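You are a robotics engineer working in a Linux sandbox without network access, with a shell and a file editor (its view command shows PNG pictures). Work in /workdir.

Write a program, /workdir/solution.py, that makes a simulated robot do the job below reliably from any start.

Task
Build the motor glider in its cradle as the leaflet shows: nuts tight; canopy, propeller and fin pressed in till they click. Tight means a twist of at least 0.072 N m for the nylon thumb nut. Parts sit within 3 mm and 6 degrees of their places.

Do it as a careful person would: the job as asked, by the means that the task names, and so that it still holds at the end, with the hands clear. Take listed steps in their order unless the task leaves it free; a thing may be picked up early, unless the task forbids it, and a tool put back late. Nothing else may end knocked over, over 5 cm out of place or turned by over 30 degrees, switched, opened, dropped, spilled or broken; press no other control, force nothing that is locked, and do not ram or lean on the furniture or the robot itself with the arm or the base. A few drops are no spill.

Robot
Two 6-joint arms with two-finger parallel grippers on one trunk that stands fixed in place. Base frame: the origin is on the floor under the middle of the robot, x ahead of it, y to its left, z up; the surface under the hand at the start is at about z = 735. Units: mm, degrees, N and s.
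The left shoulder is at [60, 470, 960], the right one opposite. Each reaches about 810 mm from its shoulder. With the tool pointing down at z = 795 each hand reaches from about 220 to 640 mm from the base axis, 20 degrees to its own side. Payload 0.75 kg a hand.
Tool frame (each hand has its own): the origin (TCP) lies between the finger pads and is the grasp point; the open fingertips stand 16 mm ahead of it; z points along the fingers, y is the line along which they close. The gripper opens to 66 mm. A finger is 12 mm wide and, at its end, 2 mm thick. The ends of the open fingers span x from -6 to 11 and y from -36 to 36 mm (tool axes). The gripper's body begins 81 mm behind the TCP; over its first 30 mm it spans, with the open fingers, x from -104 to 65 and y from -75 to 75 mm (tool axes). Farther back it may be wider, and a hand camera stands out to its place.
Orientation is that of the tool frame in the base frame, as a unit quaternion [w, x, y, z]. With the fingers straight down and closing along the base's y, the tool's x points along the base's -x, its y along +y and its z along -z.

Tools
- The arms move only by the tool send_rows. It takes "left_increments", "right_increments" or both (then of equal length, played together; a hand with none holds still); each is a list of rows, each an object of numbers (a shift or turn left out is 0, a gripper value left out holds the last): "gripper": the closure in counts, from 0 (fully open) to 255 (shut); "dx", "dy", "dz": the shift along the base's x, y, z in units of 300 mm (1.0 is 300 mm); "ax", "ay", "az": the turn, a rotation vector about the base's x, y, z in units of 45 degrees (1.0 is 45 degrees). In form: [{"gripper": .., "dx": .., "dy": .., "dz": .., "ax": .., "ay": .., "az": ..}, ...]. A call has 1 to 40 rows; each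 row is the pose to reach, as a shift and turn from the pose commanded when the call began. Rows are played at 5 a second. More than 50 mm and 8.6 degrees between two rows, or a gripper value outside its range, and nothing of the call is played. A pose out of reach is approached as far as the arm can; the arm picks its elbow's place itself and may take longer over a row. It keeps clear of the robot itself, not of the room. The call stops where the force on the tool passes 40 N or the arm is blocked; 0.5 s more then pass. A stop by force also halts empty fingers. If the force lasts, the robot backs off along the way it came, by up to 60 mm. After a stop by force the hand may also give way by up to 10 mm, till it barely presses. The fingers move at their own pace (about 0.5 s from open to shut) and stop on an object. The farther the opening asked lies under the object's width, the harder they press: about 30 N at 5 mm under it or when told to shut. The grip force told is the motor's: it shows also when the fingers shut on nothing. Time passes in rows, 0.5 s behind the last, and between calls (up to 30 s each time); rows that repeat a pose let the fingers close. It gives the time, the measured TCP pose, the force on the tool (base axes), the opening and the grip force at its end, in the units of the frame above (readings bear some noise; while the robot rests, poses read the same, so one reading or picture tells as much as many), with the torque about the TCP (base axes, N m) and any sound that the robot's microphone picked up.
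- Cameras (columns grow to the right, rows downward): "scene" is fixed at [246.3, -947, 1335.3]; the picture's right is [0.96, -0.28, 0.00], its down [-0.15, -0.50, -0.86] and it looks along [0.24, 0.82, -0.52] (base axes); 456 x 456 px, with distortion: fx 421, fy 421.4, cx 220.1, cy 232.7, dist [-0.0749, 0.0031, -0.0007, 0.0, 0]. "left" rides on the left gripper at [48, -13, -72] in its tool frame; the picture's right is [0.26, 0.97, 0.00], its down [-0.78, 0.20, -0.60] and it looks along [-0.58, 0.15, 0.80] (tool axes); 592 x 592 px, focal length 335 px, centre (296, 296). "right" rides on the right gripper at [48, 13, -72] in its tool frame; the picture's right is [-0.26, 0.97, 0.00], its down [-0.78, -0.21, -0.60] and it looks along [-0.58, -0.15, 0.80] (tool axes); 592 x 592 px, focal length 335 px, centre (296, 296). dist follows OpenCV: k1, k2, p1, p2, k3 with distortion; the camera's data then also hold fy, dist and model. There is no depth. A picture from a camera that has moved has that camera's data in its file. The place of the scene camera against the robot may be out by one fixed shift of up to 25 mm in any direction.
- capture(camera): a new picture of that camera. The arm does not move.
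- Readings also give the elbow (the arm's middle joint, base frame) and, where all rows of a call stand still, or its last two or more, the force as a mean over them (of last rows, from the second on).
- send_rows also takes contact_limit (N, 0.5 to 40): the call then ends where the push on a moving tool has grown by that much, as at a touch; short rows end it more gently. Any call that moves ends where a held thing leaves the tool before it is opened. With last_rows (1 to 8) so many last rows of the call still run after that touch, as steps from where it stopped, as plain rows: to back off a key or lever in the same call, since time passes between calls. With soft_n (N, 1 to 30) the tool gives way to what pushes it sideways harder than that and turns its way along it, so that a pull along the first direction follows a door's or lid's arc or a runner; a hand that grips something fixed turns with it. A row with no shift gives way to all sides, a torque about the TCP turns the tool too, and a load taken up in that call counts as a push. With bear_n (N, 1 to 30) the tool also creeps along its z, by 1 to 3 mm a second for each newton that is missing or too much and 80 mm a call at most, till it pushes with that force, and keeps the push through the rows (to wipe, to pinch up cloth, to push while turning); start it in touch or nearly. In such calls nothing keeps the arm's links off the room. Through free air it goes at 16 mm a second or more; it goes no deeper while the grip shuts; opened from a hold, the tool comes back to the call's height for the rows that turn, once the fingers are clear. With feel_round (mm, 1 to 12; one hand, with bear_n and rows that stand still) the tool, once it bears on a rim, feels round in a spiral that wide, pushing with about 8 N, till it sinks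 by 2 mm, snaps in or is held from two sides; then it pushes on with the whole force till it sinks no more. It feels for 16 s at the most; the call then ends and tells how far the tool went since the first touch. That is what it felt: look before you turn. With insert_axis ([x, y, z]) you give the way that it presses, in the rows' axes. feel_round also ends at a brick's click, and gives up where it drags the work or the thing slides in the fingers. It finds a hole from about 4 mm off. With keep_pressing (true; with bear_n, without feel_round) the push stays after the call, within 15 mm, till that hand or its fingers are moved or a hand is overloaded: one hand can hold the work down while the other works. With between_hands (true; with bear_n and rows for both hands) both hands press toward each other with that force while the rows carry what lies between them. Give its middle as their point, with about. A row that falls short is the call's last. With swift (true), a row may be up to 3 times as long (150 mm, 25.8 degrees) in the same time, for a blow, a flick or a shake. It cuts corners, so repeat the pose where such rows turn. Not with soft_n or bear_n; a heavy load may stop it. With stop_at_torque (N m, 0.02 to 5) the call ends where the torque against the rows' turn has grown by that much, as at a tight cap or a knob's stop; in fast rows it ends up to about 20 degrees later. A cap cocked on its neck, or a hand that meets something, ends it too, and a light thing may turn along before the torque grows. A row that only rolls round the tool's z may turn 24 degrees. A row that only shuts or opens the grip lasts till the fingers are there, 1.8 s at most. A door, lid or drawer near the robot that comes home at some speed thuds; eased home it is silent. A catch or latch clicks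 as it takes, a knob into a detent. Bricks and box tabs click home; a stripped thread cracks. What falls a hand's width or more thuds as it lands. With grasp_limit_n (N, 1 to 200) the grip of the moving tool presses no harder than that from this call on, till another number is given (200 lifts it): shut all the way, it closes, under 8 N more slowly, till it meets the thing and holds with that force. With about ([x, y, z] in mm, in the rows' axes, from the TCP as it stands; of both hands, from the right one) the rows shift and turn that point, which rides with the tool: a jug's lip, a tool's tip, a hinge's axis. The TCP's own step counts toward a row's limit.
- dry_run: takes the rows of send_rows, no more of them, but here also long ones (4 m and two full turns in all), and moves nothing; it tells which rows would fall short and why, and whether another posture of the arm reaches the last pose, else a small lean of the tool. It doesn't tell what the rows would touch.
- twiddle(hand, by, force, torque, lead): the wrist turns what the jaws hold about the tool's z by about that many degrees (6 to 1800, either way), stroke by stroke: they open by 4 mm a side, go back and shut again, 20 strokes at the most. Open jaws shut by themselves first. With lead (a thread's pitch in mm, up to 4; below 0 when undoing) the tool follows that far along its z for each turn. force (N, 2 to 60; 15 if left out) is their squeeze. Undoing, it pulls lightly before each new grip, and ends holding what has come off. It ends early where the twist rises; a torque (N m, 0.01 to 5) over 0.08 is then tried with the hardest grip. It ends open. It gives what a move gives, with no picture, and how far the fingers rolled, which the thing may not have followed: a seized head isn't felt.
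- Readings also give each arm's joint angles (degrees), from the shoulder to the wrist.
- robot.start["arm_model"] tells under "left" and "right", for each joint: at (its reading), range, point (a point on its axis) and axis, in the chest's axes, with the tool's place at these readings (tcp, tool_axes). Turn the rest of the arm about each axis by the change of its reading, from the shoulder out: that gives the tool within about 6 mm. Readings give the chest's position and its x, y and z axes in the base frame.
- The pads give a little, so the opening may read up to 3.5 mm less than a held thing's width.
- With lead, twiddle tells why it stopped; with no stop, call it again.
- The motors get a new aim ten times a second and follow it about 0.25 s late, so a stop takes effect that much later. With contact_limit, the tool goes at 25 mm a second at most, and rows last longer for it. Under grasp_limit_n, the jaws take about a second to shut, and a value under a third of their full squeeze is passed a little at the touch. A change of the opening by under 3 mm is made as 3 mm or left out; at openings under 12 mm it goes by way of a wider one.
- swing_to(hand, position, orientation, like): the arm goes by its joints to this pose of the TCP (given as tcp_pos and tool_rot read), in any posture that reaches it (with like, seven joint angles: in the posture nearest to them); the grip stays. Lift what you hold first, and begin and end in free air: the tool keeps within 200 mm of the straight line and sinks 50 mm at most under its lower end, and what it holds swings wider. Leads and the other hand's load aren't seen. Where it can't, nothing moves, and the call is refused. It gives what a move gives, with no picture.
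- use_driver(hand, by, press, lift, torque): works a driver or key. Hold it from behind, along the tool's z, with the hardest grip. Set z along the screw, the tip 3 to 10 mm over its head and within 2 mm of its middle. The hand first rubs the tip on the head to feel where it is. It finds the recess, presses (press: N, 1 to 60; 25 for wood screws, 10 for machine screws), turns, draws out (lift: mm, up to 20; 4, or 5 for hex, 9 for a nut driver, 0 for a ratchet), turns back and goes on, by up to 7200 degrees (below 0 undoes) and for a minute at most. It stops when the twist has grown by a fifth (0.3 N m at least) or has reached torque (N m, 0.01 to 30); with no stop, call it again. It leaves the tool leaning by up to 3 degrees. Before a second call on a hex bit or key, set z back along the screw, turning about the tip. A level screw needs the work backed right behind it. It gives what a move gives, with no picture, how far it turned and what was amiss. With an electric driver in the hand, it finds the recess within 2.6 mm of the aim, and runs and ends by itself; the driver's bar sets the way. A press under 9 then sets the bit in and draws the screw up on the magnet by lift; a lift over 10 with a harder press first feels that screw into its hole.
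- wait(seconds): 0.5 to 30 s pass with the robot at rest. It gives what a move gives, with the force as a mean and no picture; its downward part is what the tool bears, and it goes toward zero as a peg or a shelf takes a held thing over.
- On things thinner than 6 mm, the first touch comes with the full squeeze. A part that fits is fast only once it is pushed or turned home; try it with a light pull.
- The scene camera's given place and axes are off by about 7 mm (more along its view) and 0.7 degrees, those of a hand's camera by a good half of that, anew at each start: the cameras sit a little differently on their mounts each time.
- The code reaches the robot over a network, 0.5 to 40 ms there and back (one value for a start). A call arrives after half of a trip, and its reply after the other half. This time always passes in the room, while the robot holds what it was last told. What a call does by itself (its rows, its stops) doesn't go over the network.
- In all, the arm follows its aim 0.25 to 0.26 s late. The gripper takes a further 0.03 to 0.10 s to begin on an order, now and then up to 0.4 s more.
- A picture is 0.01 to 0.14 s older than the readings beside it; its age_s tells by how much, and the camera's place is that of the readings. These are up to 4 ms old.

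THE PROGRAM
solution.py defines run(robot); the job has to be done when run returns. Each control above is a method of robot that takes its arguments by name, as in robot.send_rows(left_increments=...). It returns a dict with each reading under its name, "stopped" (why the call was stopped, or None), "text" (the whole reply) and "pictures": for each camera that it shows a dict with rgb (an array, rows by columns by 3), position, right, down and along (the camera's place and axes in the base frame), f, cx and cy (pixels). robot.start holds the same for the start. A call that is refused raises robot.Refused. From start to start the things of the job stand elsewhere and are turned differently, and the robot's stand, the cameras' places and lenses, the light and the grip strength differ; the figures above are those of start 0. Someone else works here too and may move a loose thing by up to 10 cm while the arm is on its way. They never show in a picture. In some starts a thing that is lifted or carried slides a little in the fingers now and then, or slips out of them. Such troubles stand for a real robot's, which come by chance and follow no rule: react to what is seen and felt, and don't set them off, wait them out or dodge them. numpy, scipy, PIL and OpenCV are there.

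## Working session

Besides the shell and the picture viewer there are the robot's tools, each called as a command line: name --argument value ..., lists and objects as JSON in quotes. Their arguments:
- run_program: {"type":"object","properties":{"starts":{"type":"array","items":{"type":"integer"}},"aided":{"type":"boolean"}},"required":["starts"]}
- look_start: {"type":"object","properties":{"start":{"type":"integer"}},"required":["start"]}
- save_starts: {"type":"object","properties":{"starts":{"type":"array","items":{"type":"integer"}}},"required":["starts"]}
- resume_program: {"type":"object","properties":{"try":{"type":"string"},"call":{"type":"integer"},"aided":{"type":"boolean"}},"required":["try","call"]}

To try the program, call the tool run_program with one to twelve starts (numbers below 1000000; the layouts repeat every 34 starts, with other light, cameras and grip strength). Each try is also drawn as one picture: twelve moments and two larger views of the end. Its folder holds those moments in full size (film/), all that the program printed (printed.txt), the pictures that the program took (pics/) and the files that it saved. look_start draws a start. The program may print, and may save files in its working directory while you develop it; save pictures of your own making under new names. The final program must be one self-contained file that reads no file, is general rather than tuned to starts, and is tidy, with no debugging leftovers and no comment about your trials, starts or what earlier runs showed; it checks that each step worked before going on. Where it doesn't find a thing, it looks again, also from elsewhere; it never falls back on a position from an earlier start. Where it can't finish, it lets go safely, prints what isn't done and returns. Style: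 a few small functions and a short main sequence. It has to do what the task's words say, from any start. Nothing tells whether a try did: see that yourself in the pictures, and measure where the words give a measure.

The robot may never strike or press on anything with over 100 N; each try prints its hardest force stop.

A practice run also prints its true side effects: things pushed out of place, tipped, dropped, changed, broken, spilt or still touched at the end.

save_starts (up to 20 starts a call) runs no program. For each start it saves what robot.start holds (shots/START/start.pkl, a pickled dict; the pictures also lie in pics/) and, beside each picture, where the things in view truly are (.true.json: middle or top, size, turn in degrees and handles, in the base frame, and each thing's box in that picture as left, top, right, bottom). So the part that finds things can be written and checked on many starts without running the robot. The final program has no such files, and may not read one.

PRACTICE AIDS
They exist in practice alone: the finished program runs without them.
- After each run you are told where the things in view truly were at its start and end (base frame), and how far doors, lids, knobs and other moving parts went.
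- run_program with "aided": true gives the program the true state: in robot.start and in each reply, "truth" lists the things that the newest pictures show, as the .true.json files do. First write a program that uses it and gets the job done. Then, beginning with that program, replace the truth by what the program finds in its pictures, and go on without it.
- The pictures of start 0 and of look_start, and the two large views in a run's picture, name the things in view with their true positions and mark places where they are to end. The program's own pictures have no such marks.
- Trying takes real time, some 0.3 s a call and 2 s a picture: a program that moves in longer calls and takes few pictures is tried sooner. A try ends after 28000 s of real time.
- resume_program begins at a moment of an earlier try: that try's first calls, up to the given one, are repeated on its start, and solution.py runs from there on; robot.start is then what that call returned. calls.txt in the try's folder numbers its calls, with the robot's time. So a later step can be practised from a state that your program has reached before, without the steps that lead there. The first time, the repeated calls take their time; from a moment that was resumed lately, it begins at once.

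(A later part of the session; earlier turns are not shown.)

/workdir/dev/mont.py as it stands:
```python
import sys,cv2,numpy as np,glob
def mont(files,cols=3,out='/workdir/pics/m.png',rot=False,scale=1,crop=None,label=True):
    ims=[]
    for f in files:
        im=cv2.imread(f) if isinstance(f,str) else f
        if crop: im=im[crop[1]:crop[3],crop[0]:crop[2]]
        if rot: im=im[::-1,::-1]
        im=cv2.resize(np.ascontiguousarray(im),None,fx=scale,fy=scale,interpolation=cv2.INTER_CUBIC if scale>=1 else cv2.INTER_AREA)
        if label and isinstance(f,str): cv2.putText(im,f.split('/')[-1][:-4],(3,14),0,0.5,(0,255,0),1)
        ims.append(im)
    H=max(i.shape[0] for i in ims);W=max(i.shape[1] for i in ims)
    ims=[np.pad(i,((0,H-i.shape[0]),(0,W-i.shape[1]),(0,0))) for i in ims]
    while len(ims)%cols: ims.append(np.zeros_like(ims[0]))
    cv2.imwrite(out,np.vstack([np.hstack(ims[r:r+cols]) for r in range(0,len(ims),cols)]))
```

View /workdir/pics/m.png

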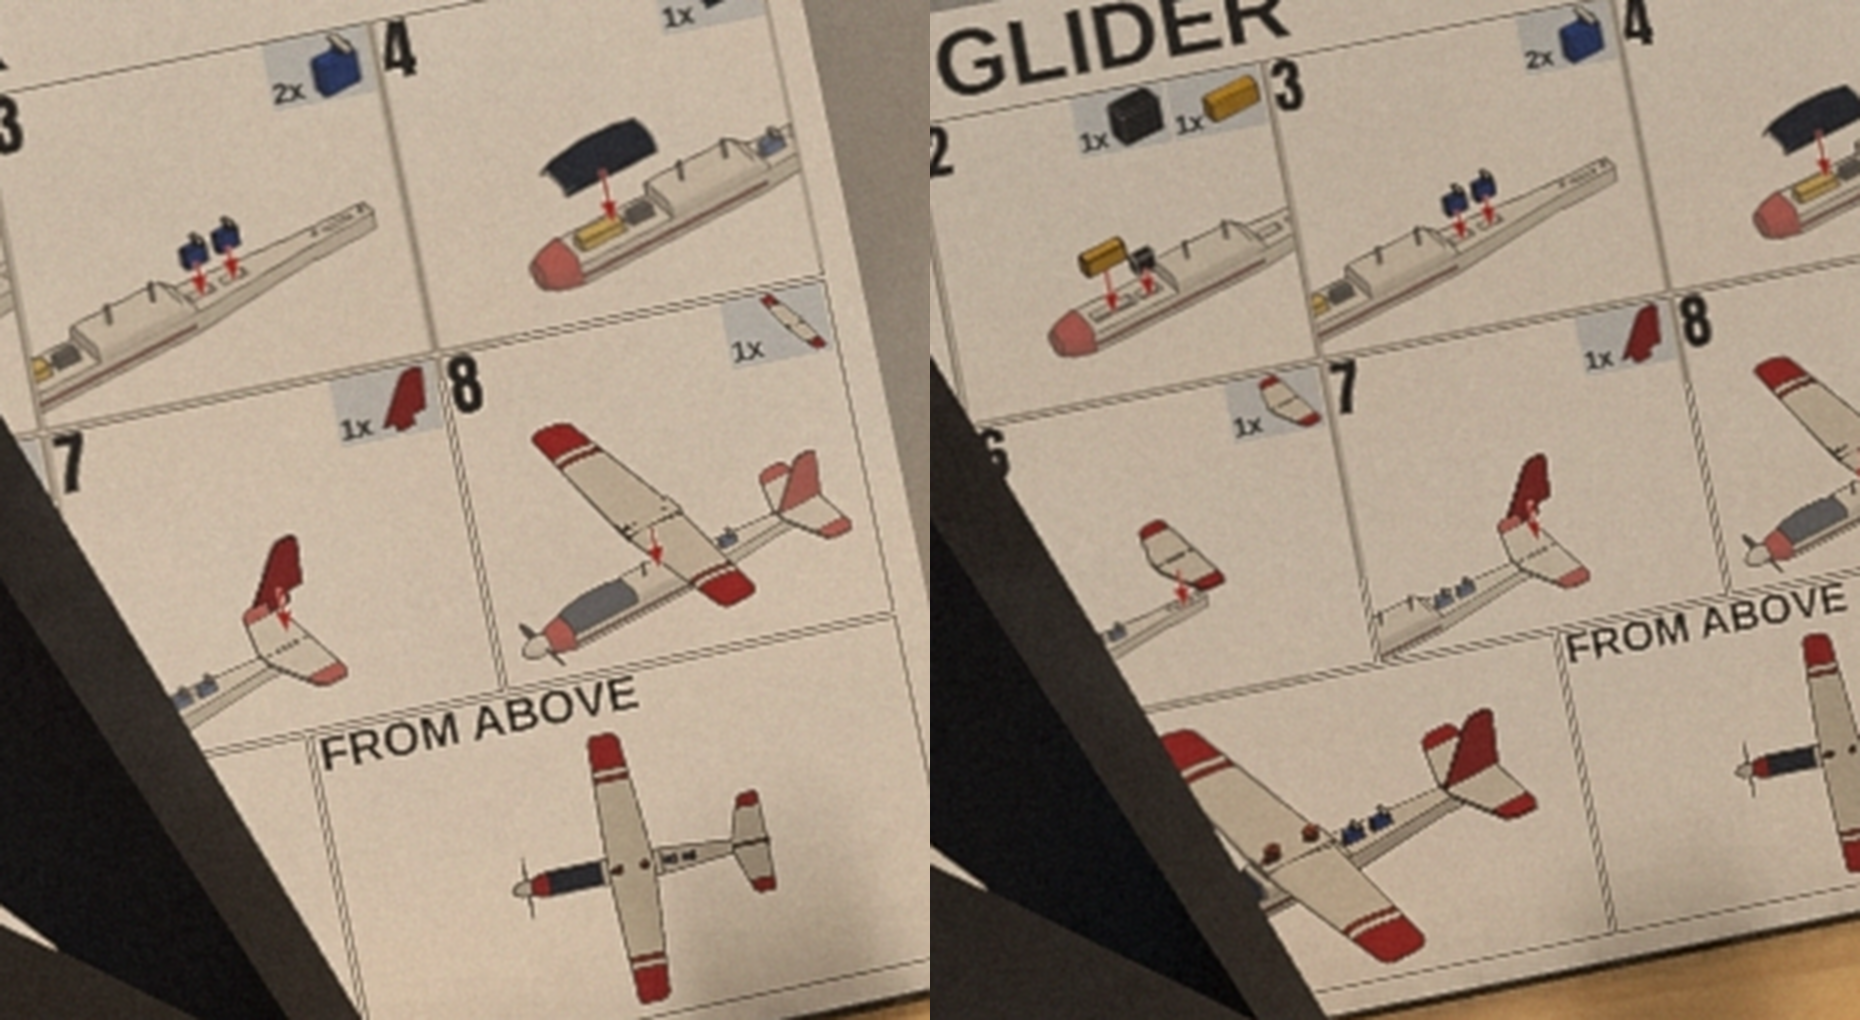

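```bash
cd /workdir; cat > dev/kin.py <<'E'
import numpy as np, pickle, time, os
from scipy.spatial.transform import Rotation as Rot
np.set_printoptions(precision=2,suppress=True,linewidth=170)
DOWN=np.diag([-1.,1,-1])
def q2R(q): return Rot.from_quat([q[1],q[2],q[3],q[0]]).as_matrix()
def R2q(R):
    q=Rot.from_matrix(R).as_quat(); return [float(q[3]),float(q[0]),float(q[1]),float(q[2])]
def rv(v): return Rot.from_rotvec(np.radians(np.array(v,float))).as_matrix()
def lg(R): return np.degrees(Rot.from_matrix(R).as_rotvec())
def rx(a): return rv([a,0,0])
def ry(a): return rv([0,a,0])
def rz(a): return rv([0,0,a])
def T(p=(0,0,0),R=np.eye(3)):
    M=np.eye(4);M[:3,:3]=R;M[:3,3]=p;return M
inv=np.linalg.inv
def ori(yaw=0,pitch=0,roll=0): return rz(yaw)@ry(-pitch)@rx(roll)@DOWN
SH={'left':np.array([60.,470,960]),'right':np.array([60.,-470,960])}
SG={'left':np.array([-1,1,1,-1,1,-1.]),'right':np.ones(6)}
LO=np.array([-175,-104,2,-175,-105,-175.]);HI=np.array([175,70,178,175,126,175.])
def fk(h,q):
    R=rz(q[0])@ry(q[1]);p=SH[h]+R@[59.55,0,300];R=R@ry(q[2]);p=p+R@[0,0,300]
    R=R@rz(q[3])@ry(q[4])@rz(q[5]);return T(p+199.8*R[:,2],R)
def ik(h,M,lim=603):
    w=M[:3,3]-199.8*M[:3,2]-SH[h];d=np.linalg.norm(w)
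    if d>lim or d<150: return None
    a=np.hypot(59.55,300);b=np.degrees(np.arctan2(59.55,300))
    q0=np.degrees(np.arctan2(w[1],w[0]))
    e=np.degrees(np.arccos((d*d-a*a-300**2)/(2*a*300)))
    q1=np.degrees(np.arctan2(np.hypot(w[0],w[1]),w[2])-np.arccos((d*d+a*a-300**2)/(2*a*d)))-b
    q2=e+b
    N=(rz(q0)@ry(q1+q2)).T@M[:3,:3]
    q=np.array([q0,q1,q2,np.degrees(np.arctan2(N[1,2],N[0,2])),np.degrees(np.arccos(np.clip(N[2,2],-1,1))),np.degrees(np.arctan2(N[2,1],-N[2,0]))])
    return q if np.all(q>LO+3) and np.all(q<HI-3) else None
def joints(r,h): return np.array(r[h+'_joint angles'])[[0,1,3,4,5,6]]*SG[h]
def tcp(r,h): return T(r[h+'_tcp_pos'],q2R(r[h+'_tool_rot']))
def campose(p): return T(p['position'],np.array([p['right'],p['down'],p['along']]).T)
E
cat > dev/arm0.py <<'E'
LOG=[]
class Arm:
    def __init__(s,robot,h):
        s.r=robot;s.h=h;s.last=robot.start;s.cmd=tcp(robot.start,h)
    def move(s,M,g=None,step=30,hold=2,check=True,**kw):
        d=M[:3,3]-s.cmd[:3,3]; w=lg(M[:3,:3]@s.cmd[:3,:3].T)
        n=max(1,int(np.ceil(max(np.linalg.norm(d)/step,np.linalg.norm(w)/7))))
        rows=[]
        for i in list(range(1,n+1))+[n]*hold:
            a=d*i/n;b=w*i/n
            if check and ik(s.h,T(s.cmd[:3,3]+a,rv(b)@s.cmd[:3,:3]),605) is None: print('path bad');return None
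            r=dict(zip(('dx','dy','dz','ax','ay','az'),map(float,np.r_[a/300,b/45])))
            if g is not None: r['gripper']=g
            rows.append(r)
        s.last=s.r.send_rows(**{s.h+'_increments':rows},**kw);s.cmd=M.copy()
        LOG.append(dict(kind='move',h=s.h,cmd=M.copy(),r=s.last))
        if s.last['stopped']: print(s.last['stopped'])
        return s.last
    def shot(s,tag=''):
        r=s.r.capture(camera=s.h); LOG.append(dict(kind='shot',h=s.h,tag=tag,pic=r['pictures'][s.h],r=s.last,cmd=s.cmd.copy(),truth=r.get('truth'))); return r
    def up(s,z=960):
        M=s.cmd.copy()
        if M[2,3]<z:
            M[2,3]=z
            while ik(s.h,M) is None: M[:2,3]+=(SH[s.h]-M[:3,3])[:2]*0.01
            s.move(M,hold=0)
    def look(s,target,az,el,zmin,tag='',dist=110):
        al=np.array([np.cos(np.radians(az))*np.cos(np.radians(el)),np.sin(np.radians(az))*np.cos(np.radians(el)),-np.sin(np.radians(el))])
        R=ori(az,53-el)
        for dd in np.arange(dist,260,5.):
            p=np.array(target)-al*dd-R@np.array([48,0,-72])
            if p[2]>=zmin and ik(s.h,T(p,R),598) is not None:
                if s.move(T(p,R)) is None: return
                return s.shot(tag)
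        print('no view',tag,az,el)
E
cat dev/kin.py dev/arm0.py > solution.py; cat >> solution.py <<'E'
def run(robot):
    L=Arm(robot,'left');R=Arm(robot,'right')
    R.move(T([380,-120,1020],ori(0)))
    L.move(T([380,120,1050],ori(-90,50)))
    for yaw in (0,45,90,135,180):
        R.move(T([380,-120,1020],ori(yaw)));L.shot('grip%d'%yaw)
    R.move(T([380,-120,1020],ori(90)),g=255,hold=4);L.shot('grip90c');R.shot('g255')
    for g in (200,150,100,50,0):
        R.move(R.cmd,g=g,hold=4);R.shot('g%d'%g);print(g,R.last['right_finger_gap'])
    R.move(T([380,-400,1020],ori(0)))
    L.move(T([380,200,1000],ori(0)))
    for g in (255,200,150,100,50,0):
        L.move(L.cmd,g=g,hold=4);L.shot('g%d'%g);print(g,L.last['left_finger_gap'])
    for az,el in ((0,60),(0,85),(-45,50),(-90,50),(-90,75)):
        L.look((470,70,820),az,el,875,'nose')
    for az,el in ((-30,40),(-70,40),(-90,35)): L.look((470,10,835),az,el,880,'stud')
    L.up();L.move(T([450,220,900],ori(-80,20)))
    for az,el in ((-90,25),(-60,25)): L.look((470,130,805),az,el,830,'nosehole',130)
    L.up();L.move(T([420,280,900],ori(-45,0)))
    for az,el in ((-90,50),(-45,50),(0,50),(45,50),(90,50),(90,80),(0,80)): L.look((457,311,770),az,el,820,'prop')
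    for az,el in ((0,50),(-45,50),(45,50)): L.look((461,189,757),az,el,830,'bat')
    for az,el in ((0,50),(-45,50),(45,50),(0,30)): L.look((589,348,757),az,el,805,'rx')
    L.up();L.move(T([350,200,950],ori(0)))
    for az,el in ((0,70),(-90,60)): L.look((340,100,770),az,el,850,'wing')
    L.up();L.move(T([330,400,1000],ori(0)))
    R.move(T([380,-150,950],ori(0)))
    for az,el in ((0,50),(0,85),(45,50),(90,50),(90,80)): R.look((340,-70,770),az,el,830,'wing')
    R.up();R.move(T([420,-150,950],ori(45,10)))
    for az,el in ((90,45),(45,45),(10,40)): R.look((470,-30,835),az,el,880,'stud')
    for az,el in ((0,60),(45,60),(90,60),(90,85)): R.look((470,-110,820),az,el,875,'svp')
    for az,el in ((90,45),(45,45)): R.look((545,-60,760),az,el,880,'can')
    for az,el in ((90,60),(45,60),(0,85),(0,45),(-45,50)): R.look((470,-250,820),az,el,860,'tail')
    for az,el in ((-45,60),(0,50),(0,85),(90,60)): R.look((475,-354,760),az,el,855,'tp')
    R.up();R.move(T([450,-450,900],ori(45,10)))
    for az,el in ((45,35),(0,30),(-45,35)): R.look((555,-458,780),az,el,830,'fin',170)
    R.move(T([350,-420,900],ori(-45,0)))
    for az,el in ((-45,50),(0,50),(45,50),(90,50),(135,50),(90,85)): R.look((346,-396,760),az,el,805,'servo')
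    R.up()
    print(robot.dry_run(right_increments=[dict(dx=0.5),dict(dx=1.2)]))
    print(R.move(T([700,-400,960],ori(0)),check=False)['text'])
    pickle.dump(LOG,open('log.pkl','wb'))
E
```

```text
(no output)
```

run_program --starts '[0]'

```text
start 0: the program ran to its end; ended at 204 s after 162 calls; force stops 0; side effects: none; picture: runs/006_start0/film.png
truly, at the start (base frame, mm): slim battery middle [461.0, 189.0, 757.0], turned 68.0 degrees; glider receiver middle [589.0, 348.0, 757.0], turned 80.0 degrees; tail servo middle [394.0, -507.0, 760.0], turned 123.0 degrees; tail servo middle [346.0, -396.0, 760.0], turned 98.0 degrees; glider wing middle [340.0, -70.0, 769.0], turned 0.0 degrees; glider tailplane middle [475.0, -354.0, 759.0], turned -90.0 degrees; glider canopy middle [532.0, -7.0, 759.0], turned -123.0 degrees; nylon thumb nut middle [519.0, -125.0, 753.0], turned 34.0 degrees; nylon thumb nut middle [557.0, -115.0, 753.0], turned -164.0 degrees; glider fin middle [555.0, -458.0, 789.0], turned -90.0 degrees; glider propeller middle [457.0, 311.0, 768.0], turned -180.0 degrees; glider fuselage middle [470.0, -74.0, 815.0], turned -90.0 degrees; blue project board middle [455.0, -70.0, 771.0], turned -90.0 degrees
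truly, at the end (base frame, mm): slim battery middle [461.0, 189.0, 757.0], turned 68.0 degrees; tail servo middle [394.0, -507.0, 760.0], turned 123.0 degrees; tail servo middle [282.0, -463.0, 760.0], turned 97.0 degrees; glider wing middle [340.0, -70.0, 769.0], turned 0.0 degrees; glider tailplane middle [475.0, -354.0, 759.0], turned -90.0 degrees; glider canopy middle [532.0, -7.0, 759.0], turned -123.0 degrees; nylon thumb nut middle [519.0, -125.0, 753.0], turned 34.0 degrees; nylon thumb nut middle [557.0, -115.0, 753.0], turned -164.0 degrees; glider fin middle [555.0, -458.0, 789.0], turned -90.0 degrees; carbon arm middle [199.0, 634.0, 952.0], turned 3.0 degrees; racing drone middle [408.0, 731.0, 963.0], turned -2.0 degrees; drone prop middle [596.0, 659.0, 953.0], turned -7.0 degrees; glider fuselage middle [470.0, -74.0, 815.0], turned -90.0 degrees; blue project board middle [455.0, -70.0, 771.0], turned -90.0 degrees
200 13.9
150 27.1
100 39.9
50 53.1
0 66.0
255 0.0
200 13.9
150 27.1
100 39.9
50 53.1
0 66.0
no view nose 0 85
no view nose -90 75
no view svp 90 85
no view can 90 45
no view can 45 45
{'stopped': None, 'text': 'right hand would fall short: row 2 (row 2: the arm is stretched; short by 94.0 mm and 0.0 degrees; no clear posture reaches the last pose from here)', 'right hand would fall short': 'row 2 (row 2: the arm is stretched; short by 94.0 mm and 0.0 degrees; no clear posture reaches the last pose from here)', 'pictures': {}}
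time: 203.8
left_tcp_pos: [329.9, 398.7, 1005.4]
left_tool_rot: [-0.001, 0.001, 1.0, -0.01]
left_wrist_force: [0.2, 0.4, -0.2]
left_moment: [-0.01, 0.02, 0.0]
left_finger_gap: 66.0
left_grip_force: 0.1
left_joint angles: [14.0, -14.0, 0.0, 115.7, 1.1, 78.3, 13.7]
left_elbow: [45.1, 474.0, 1264.9]
right_tcp_pos: [603.6, -399.6, 957.3]
right_tool_rot: [-0.066, -0.201, 0.976, -0.049]
right_wrist_force: [-2.3, -1.0, 0.6]
right_moment: [0.0, -0.01, 0.02]
right_finger_gap: 66.0
right_grip_force: 0.1
right_joint angles: [9.5, 58.5, 0.0, 14.4, -6.4, 114.4, -16.1]
right_elbow: [343.0, -423.0, 1066.1]
right hand out of reach, approached as far as the arm can: row 11 (row 11: the arm is stretched; short by 17.0 mm and 4.0 degrees)
right joints allow a turn about the tool's z of: [190.0, -160.0]
chest position: [-0.0, 0.0, 960.0]
chest axes: [[1.0, 0.0, 0.0], [0.0, 1.0, 0.0], [0.0, 0.0, 1.0]]
```

```bash
cd /workdir/dev; cat > ld.py <<'E'
from kin import *
from mont import *
def load(run):
    L=pickle.load(open(glob.glob(f'/workdir/runs/{run}*/log.pkl')[0],'rb'))
    return L,[e for e in L if e['kind']=='shot']
def lab(im,t):
    im=np.ascontiguousarray(im);cv2.putText(im,t,(3,16),0,0.6,(0,255,0),2);return im
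def show(S,idx,cols=3,rot=True,scale=1,gamma=1,out='/workdir/pics/m.png',crop=None):
    ims=[]
    for i in idx:
        im=S[i]['pic']['rgb'][:,:,::-1]
        if crop: im=im[crop[1]:crop[3],crop[0]:crop[2]]
        if rot: im=im[::-1,::-1]
        im=(255*(im/255.)**gamma).astype(np.uint8)
        ims.append(lab(im,f"{i} {S[i]['tag']}"))
    mont(ims,cols=cols,scale=scale,out=out)
E
python3 -c "
from ld import *
L,S=load('006');print([(i,s['tag']) for i,s in enumerate(S)])
show(S,range(6),gamma=0.55)
"
```

```text
[(0, 'grip0'), (1, 'grip45'), (2, 'grip90'), (3, 'grip135'), (4, 'grip180'), (5, 'grip90c'), (6, 'g255'), (7, 'g200'), (8, 'g150'), (9, 'g100'), (10, 'g50'), (11, 'g0'), (12, 'g255'), (13, 'g200'), (14, 'g150'), (15, 'g100'), (16, 'g50'), (17, 'g0'), (18, 'nose'), (19, 'nose'), (20, 'nose'), (21, 'stud'), (22, 'stud'), (23, 'stud'), (24, 'nosehole'), (25, 'nosehole'), (26, 'prop'), (27, 'prop'), (28, 'prop'), (29, 'prop'), (30, 'prop'), (31, 'prop'), (32, 'prop'), (33, 'bat'), (34, 'bat'), (35, 'bat'), (36, 'rx'), (37, 'rx'), (38, 'rx'), (39, 'rx'), (40, 'wing'), (41, 'wing'), (42, 'wing'), (43, 'wing'), (44, 'wing'), (45, 'wing'), (46, 'wing'), (47, 'stud'), (48, 'stud'), (49, 'stud'), (50, 'svp'), (51, 'svp'), (52, 'svp'), (53, 'tail'), (54, 'tail'), (55, 'tail'), (56, 'tail'), (57, 'tail'), (58, 'tp'), (59, 'tp'), (60, 'tp'), (61, 'tp'), (62, 'fin'), (63, 'fin'), (64, 'fin'), (65, 'servo'), (66, 'servo'), (67, 'servo'), (68, 'servo'), (69, 'servo'), (70, 'servo')]
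```

View /workdir/pics/m.png

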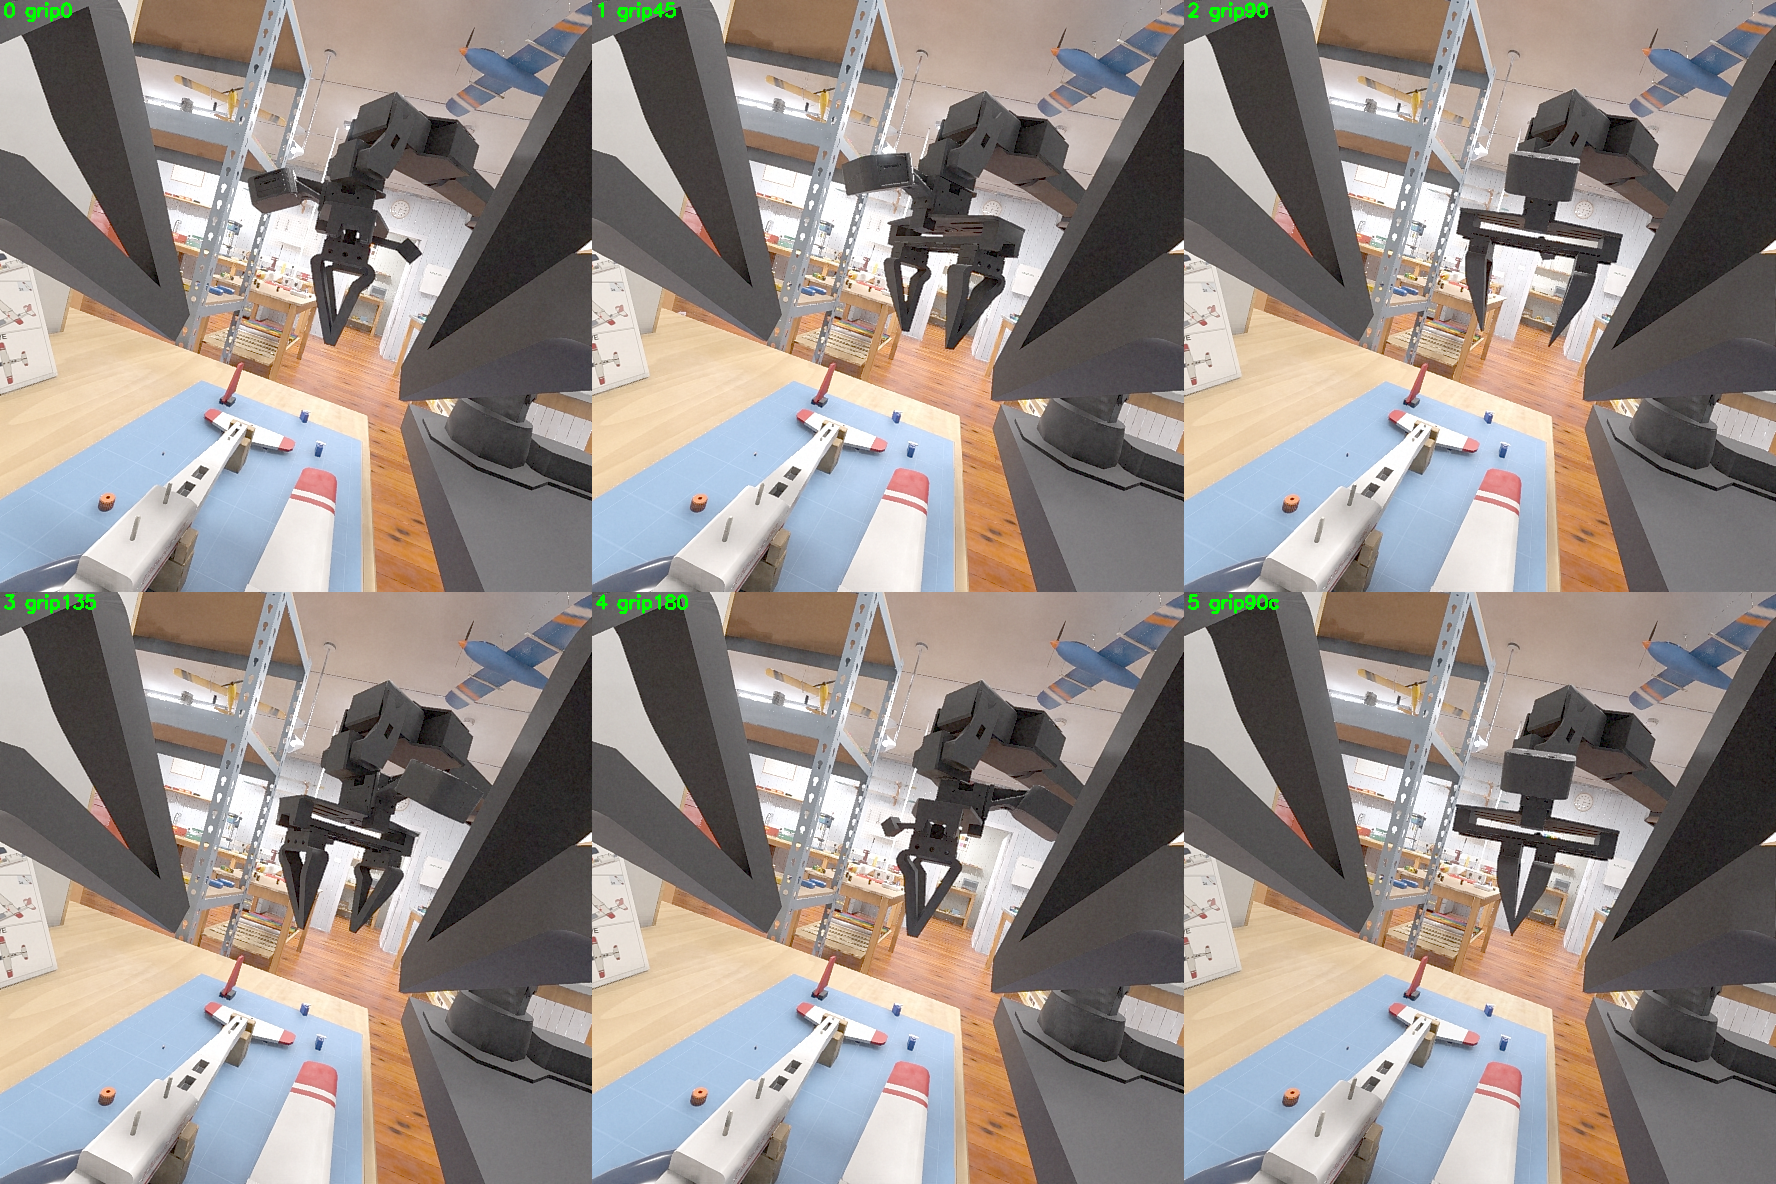

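```bash
cd /workdir/dev; python3 -c "
from ld import *
L,S=load('006')
show(S,[18,19,20,21,22,23,24,25,26,27,28,29],cols=4,scale=0.8,gamma=0.8)
show(S,[30,31,32,33,35,36,38,39,41,43,45,46],cols=4,scale=0.8,gamma=0.8,out='../pics/m2.png')
show(S,[47,48,50,52,53,54,55,58,60,62,63,64],cols=4,scale=0.8,gamma=0.8,out='../pics/m3.png')
"
```

```text
(no output)
```

View /workdir/pics/m.png

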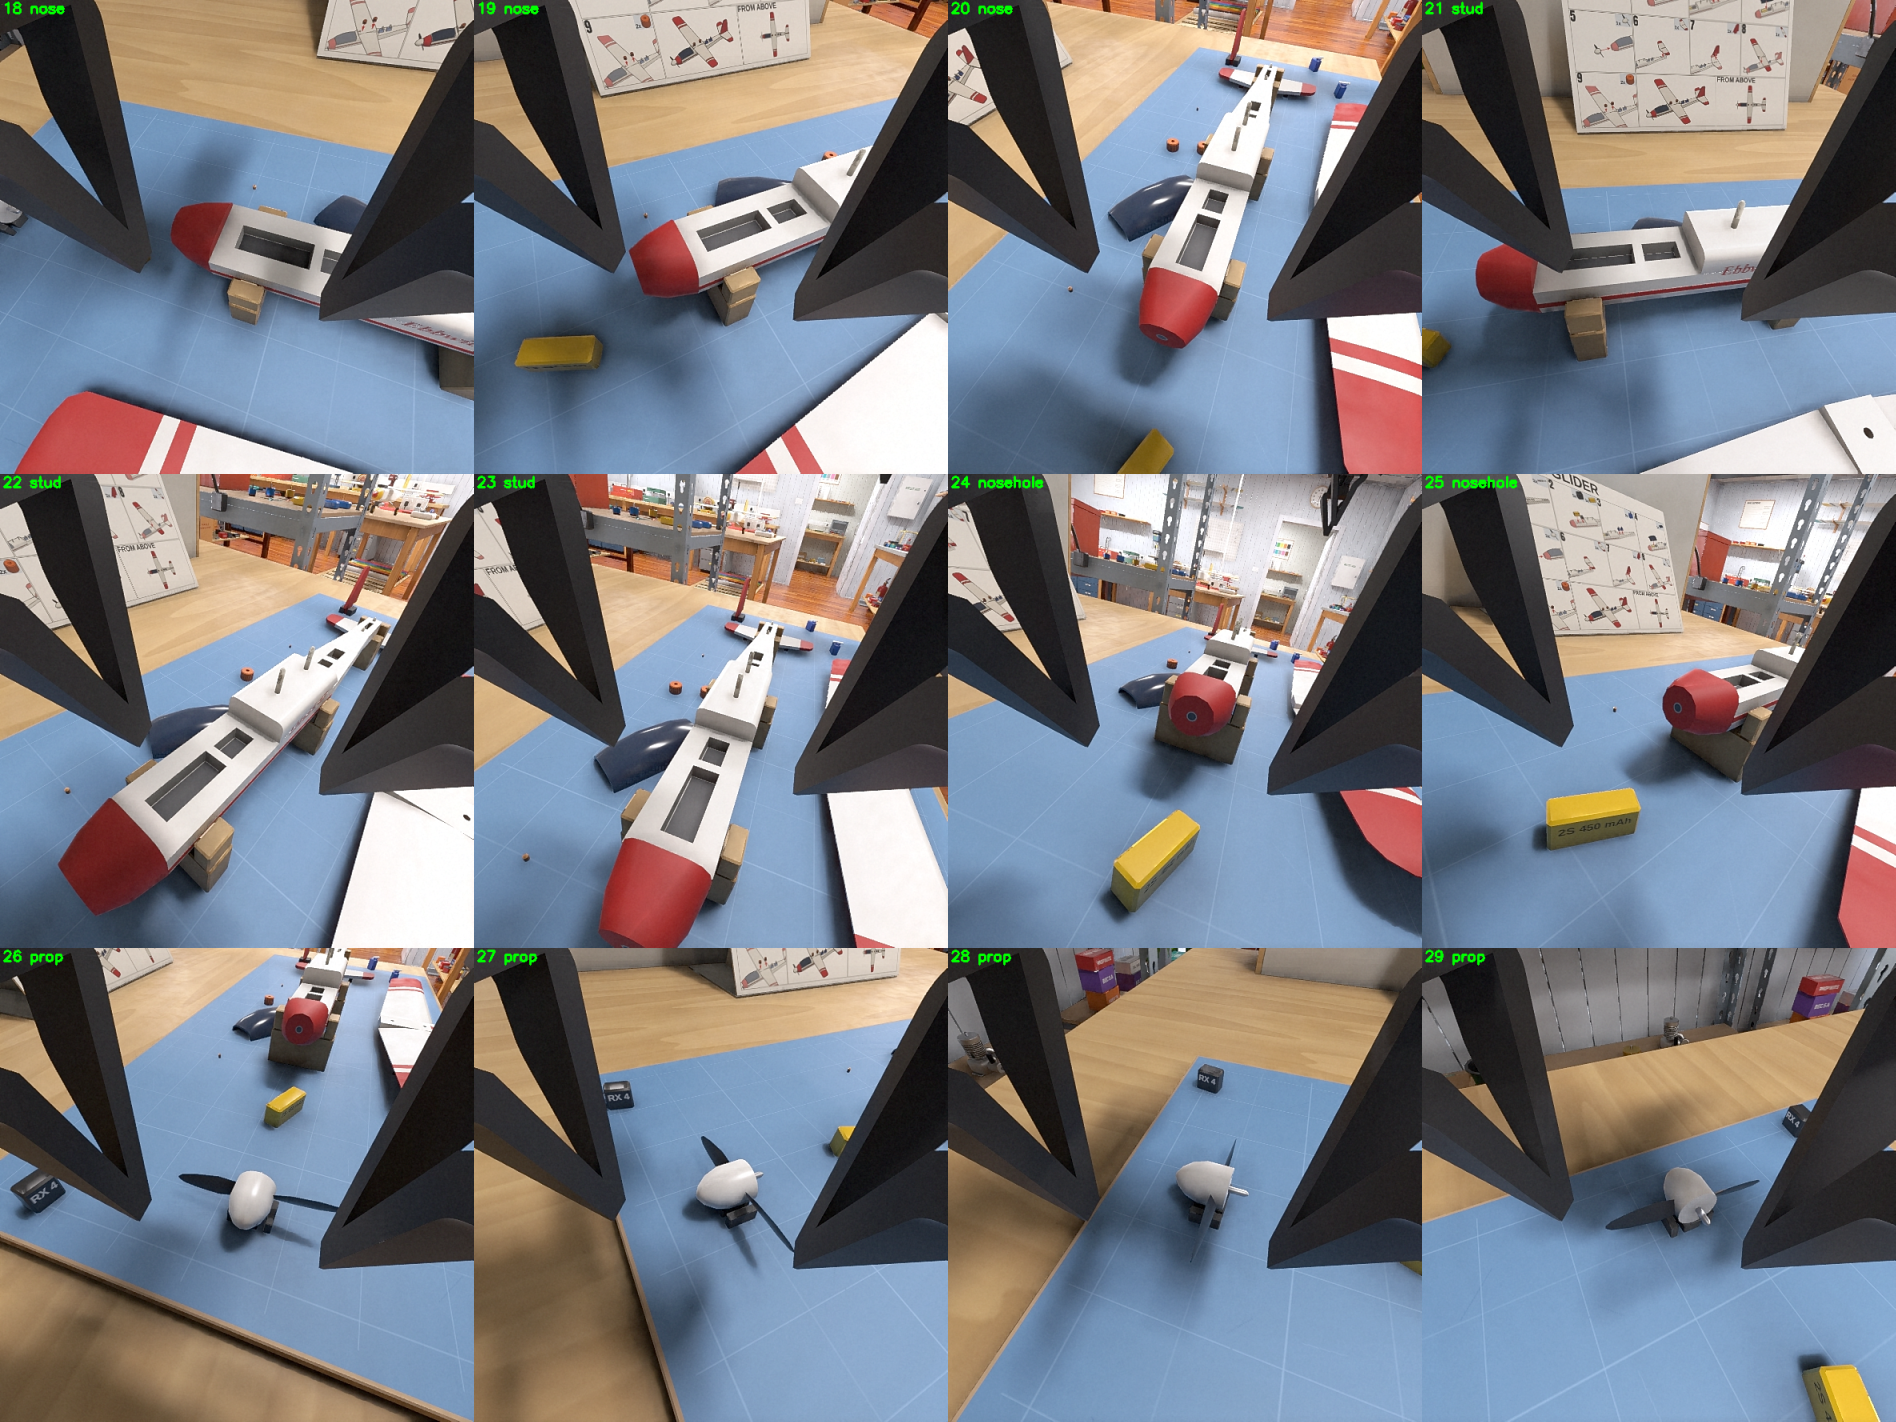

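View /workdir/pics/m2.png

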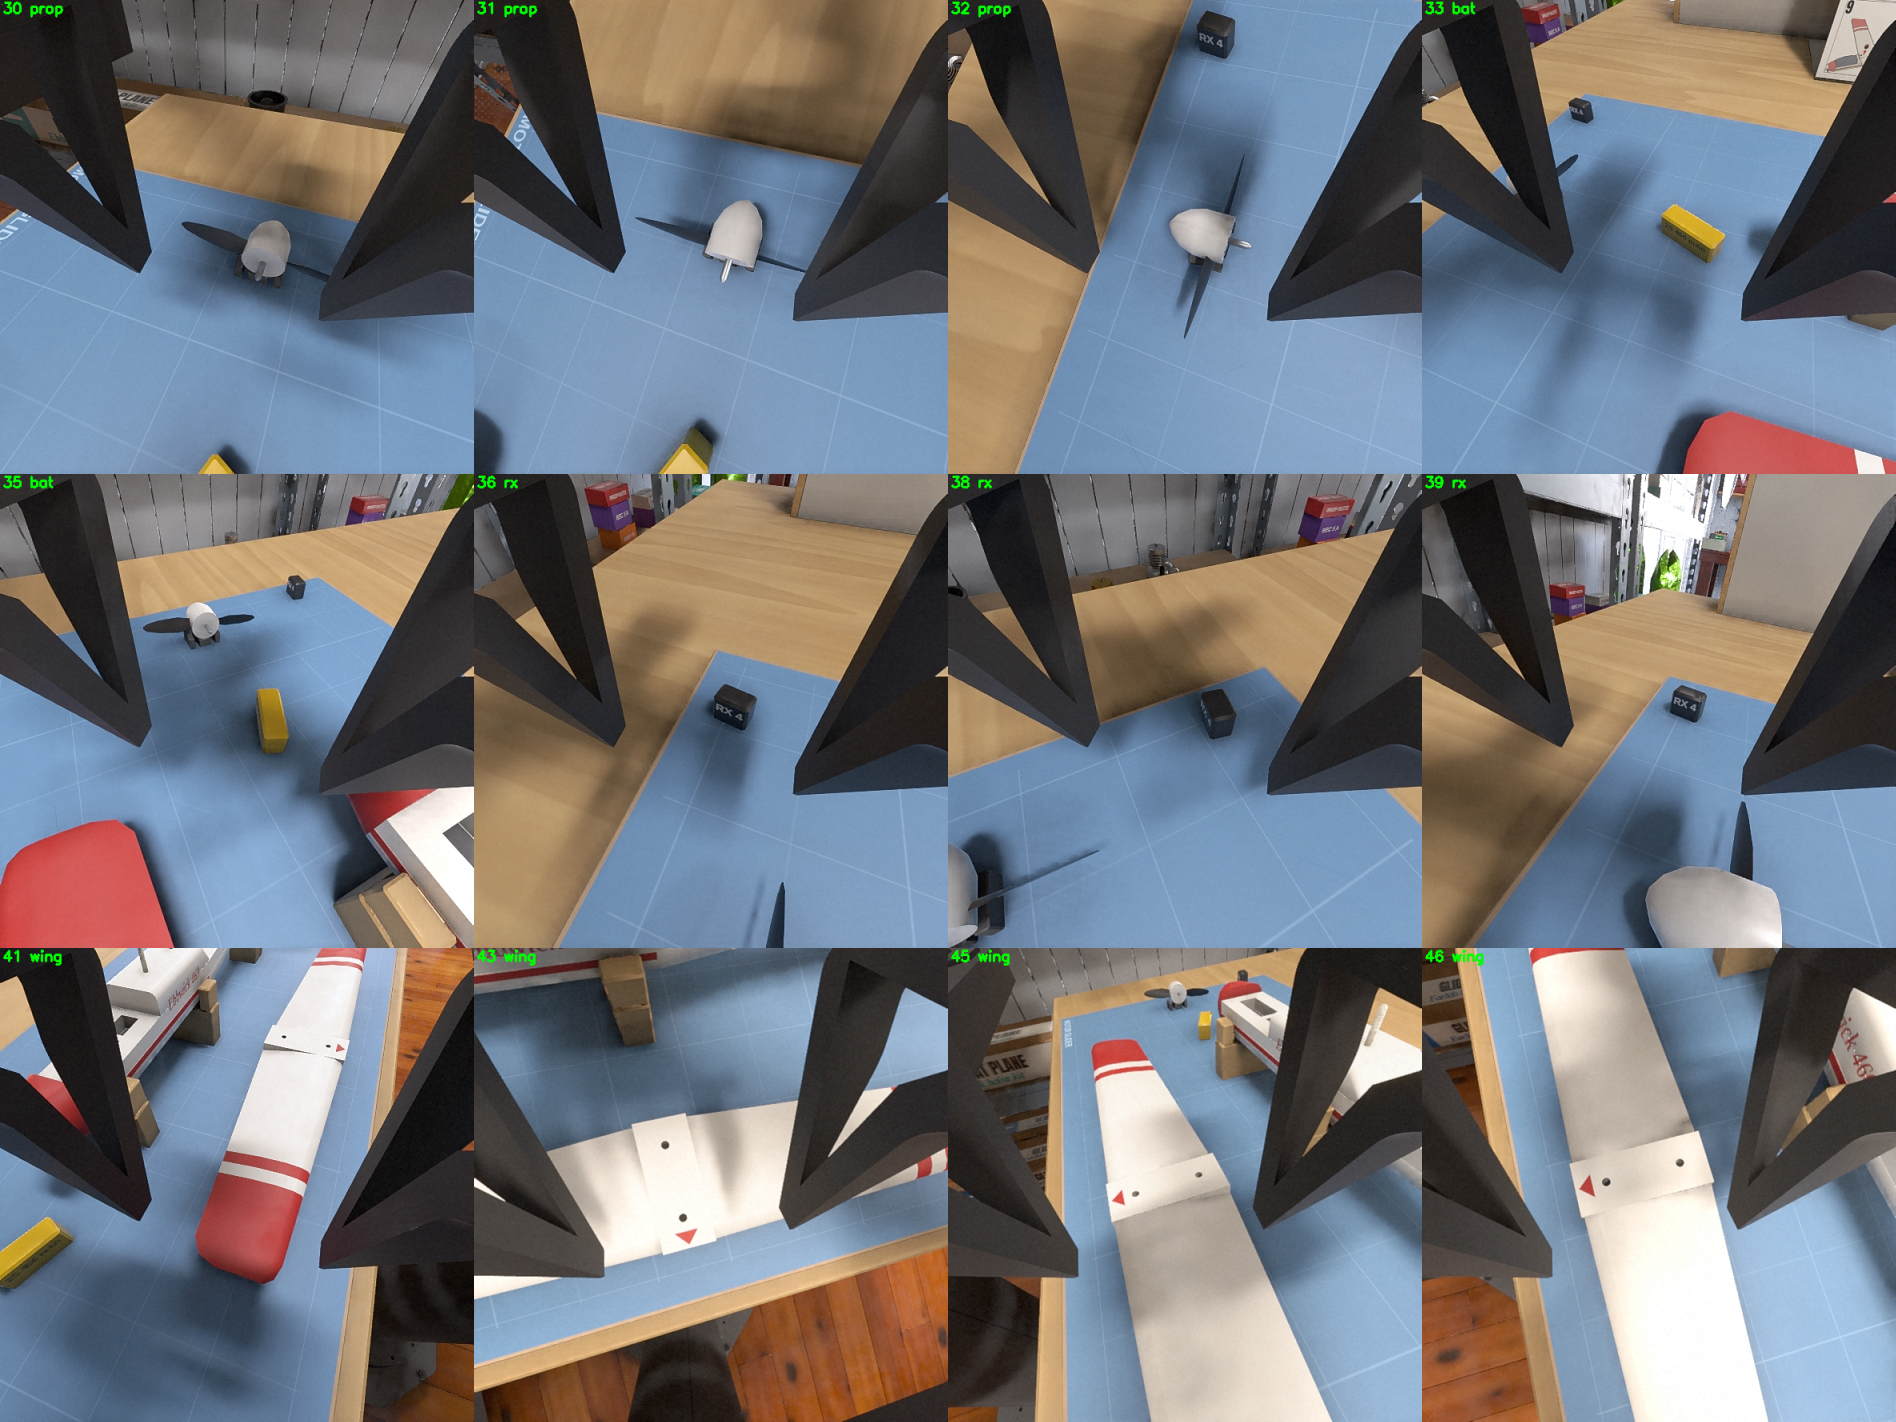

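View /workdir/pics/m3.png

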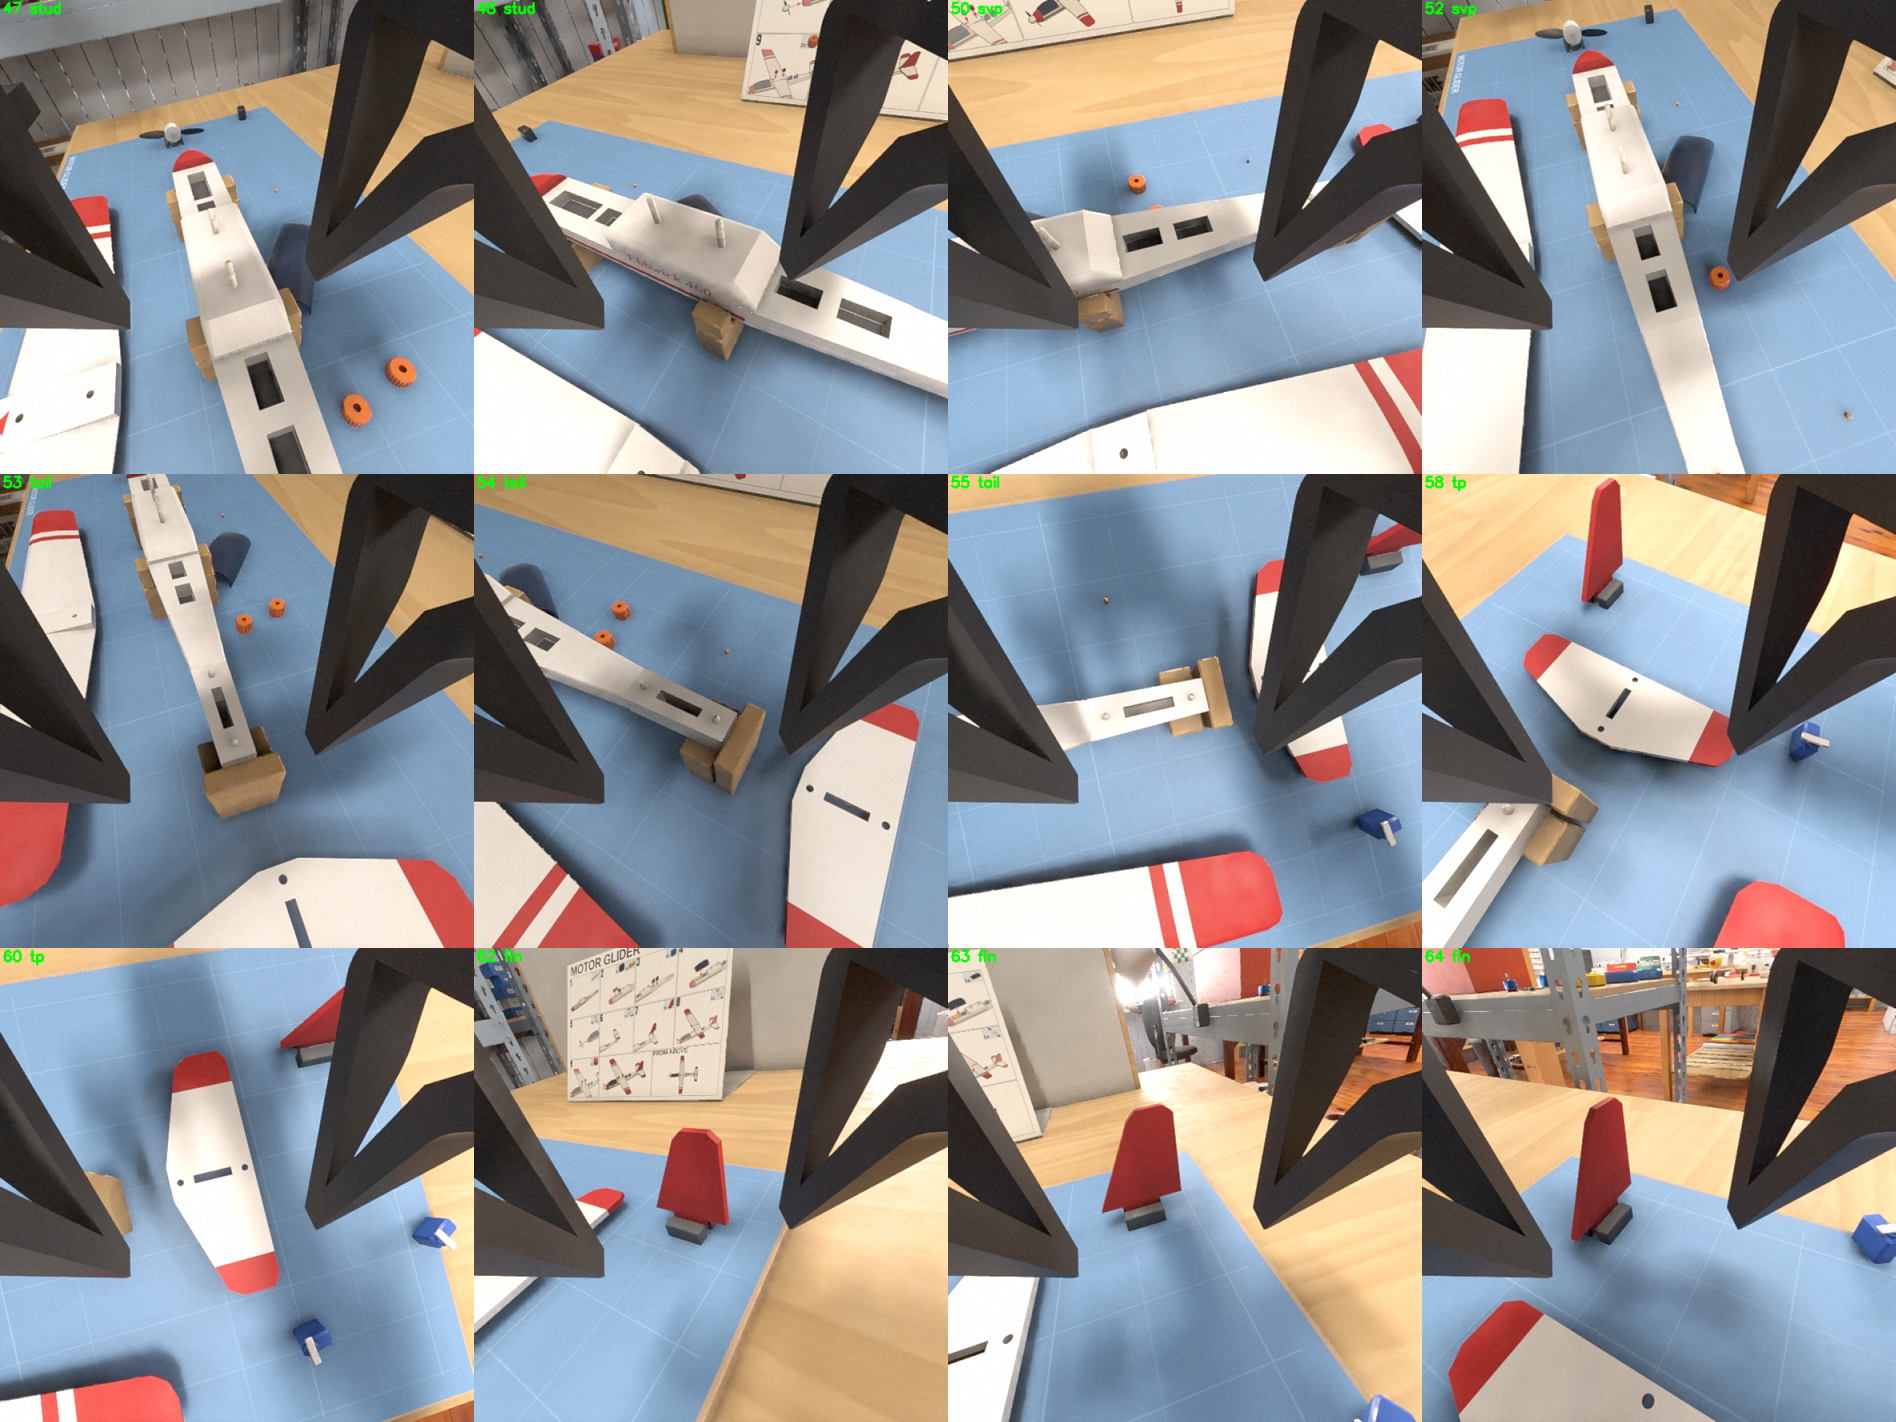

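```bash
cd /workdir/dev
cat >> ld.py <<'E'
def proj(C,P,f=334.8):
    Q=(np.asarray(P,float)-C[:3,3])@C[:3,:3]
    return Q[...,:2]/Q[...,2:]*f+295.5,Q[...,2]
def rect(im,C,o,u,v,nu,nv):
    g=np.array(o,float)+np.arange(nu)[None,:,None]*np.array(u,float)+np.arange(nv)[:,None,None]*np.array(v,float)
    uv,z=proj(C,g);uv[z<1]=-9
    return cv2.remap(im,uv[...,0].astype('f4'),uv[...,1].astype('f4'),cv2.INTER_CUBIC)
E
python3 -c "
from ld import *
L,S=load('006')
ims=[]
for i in (32,60,33,55):
    C=T([-455,70,-747])@campose(S[i]['pic'])
    y0=480 if i<40 else 0
    r=rect(S[i]['pic']['rgb'],C,(220,y0,0),(0,-.55,0),(-.55,0,0),880,800)
    g=r[:,:,0].astype('f4');g=cv2.GaussianBlur(g,(0,0),1)-cv2.GaussianBlur(g,(0,0),4)
    o=np.clip(r*0.6+g[...,None]*12,0,255).astype('u1')[:,:,::-1].copy()
    for k in range(-450,451,50):
        cv2.putText(o,str(k),(int((y0-k)/.55),12),0,0.4,(0,255,255));cv2.line(o,(int((y0-k)/.55),0),(int((y0-k)/.55),25),(0,255,255))
        cv2.putText(o,str(k),(0,int((220-k)/.55)),0,0.4,(0,255,255));cv2.line(o,(0,int((220-k)/.55)),(25,int((220-k)/.55)),(0,255,255))
    ims.append(o)
mont(ims,cols=2,scale=0.85)
"
```

```text
(no output)
```

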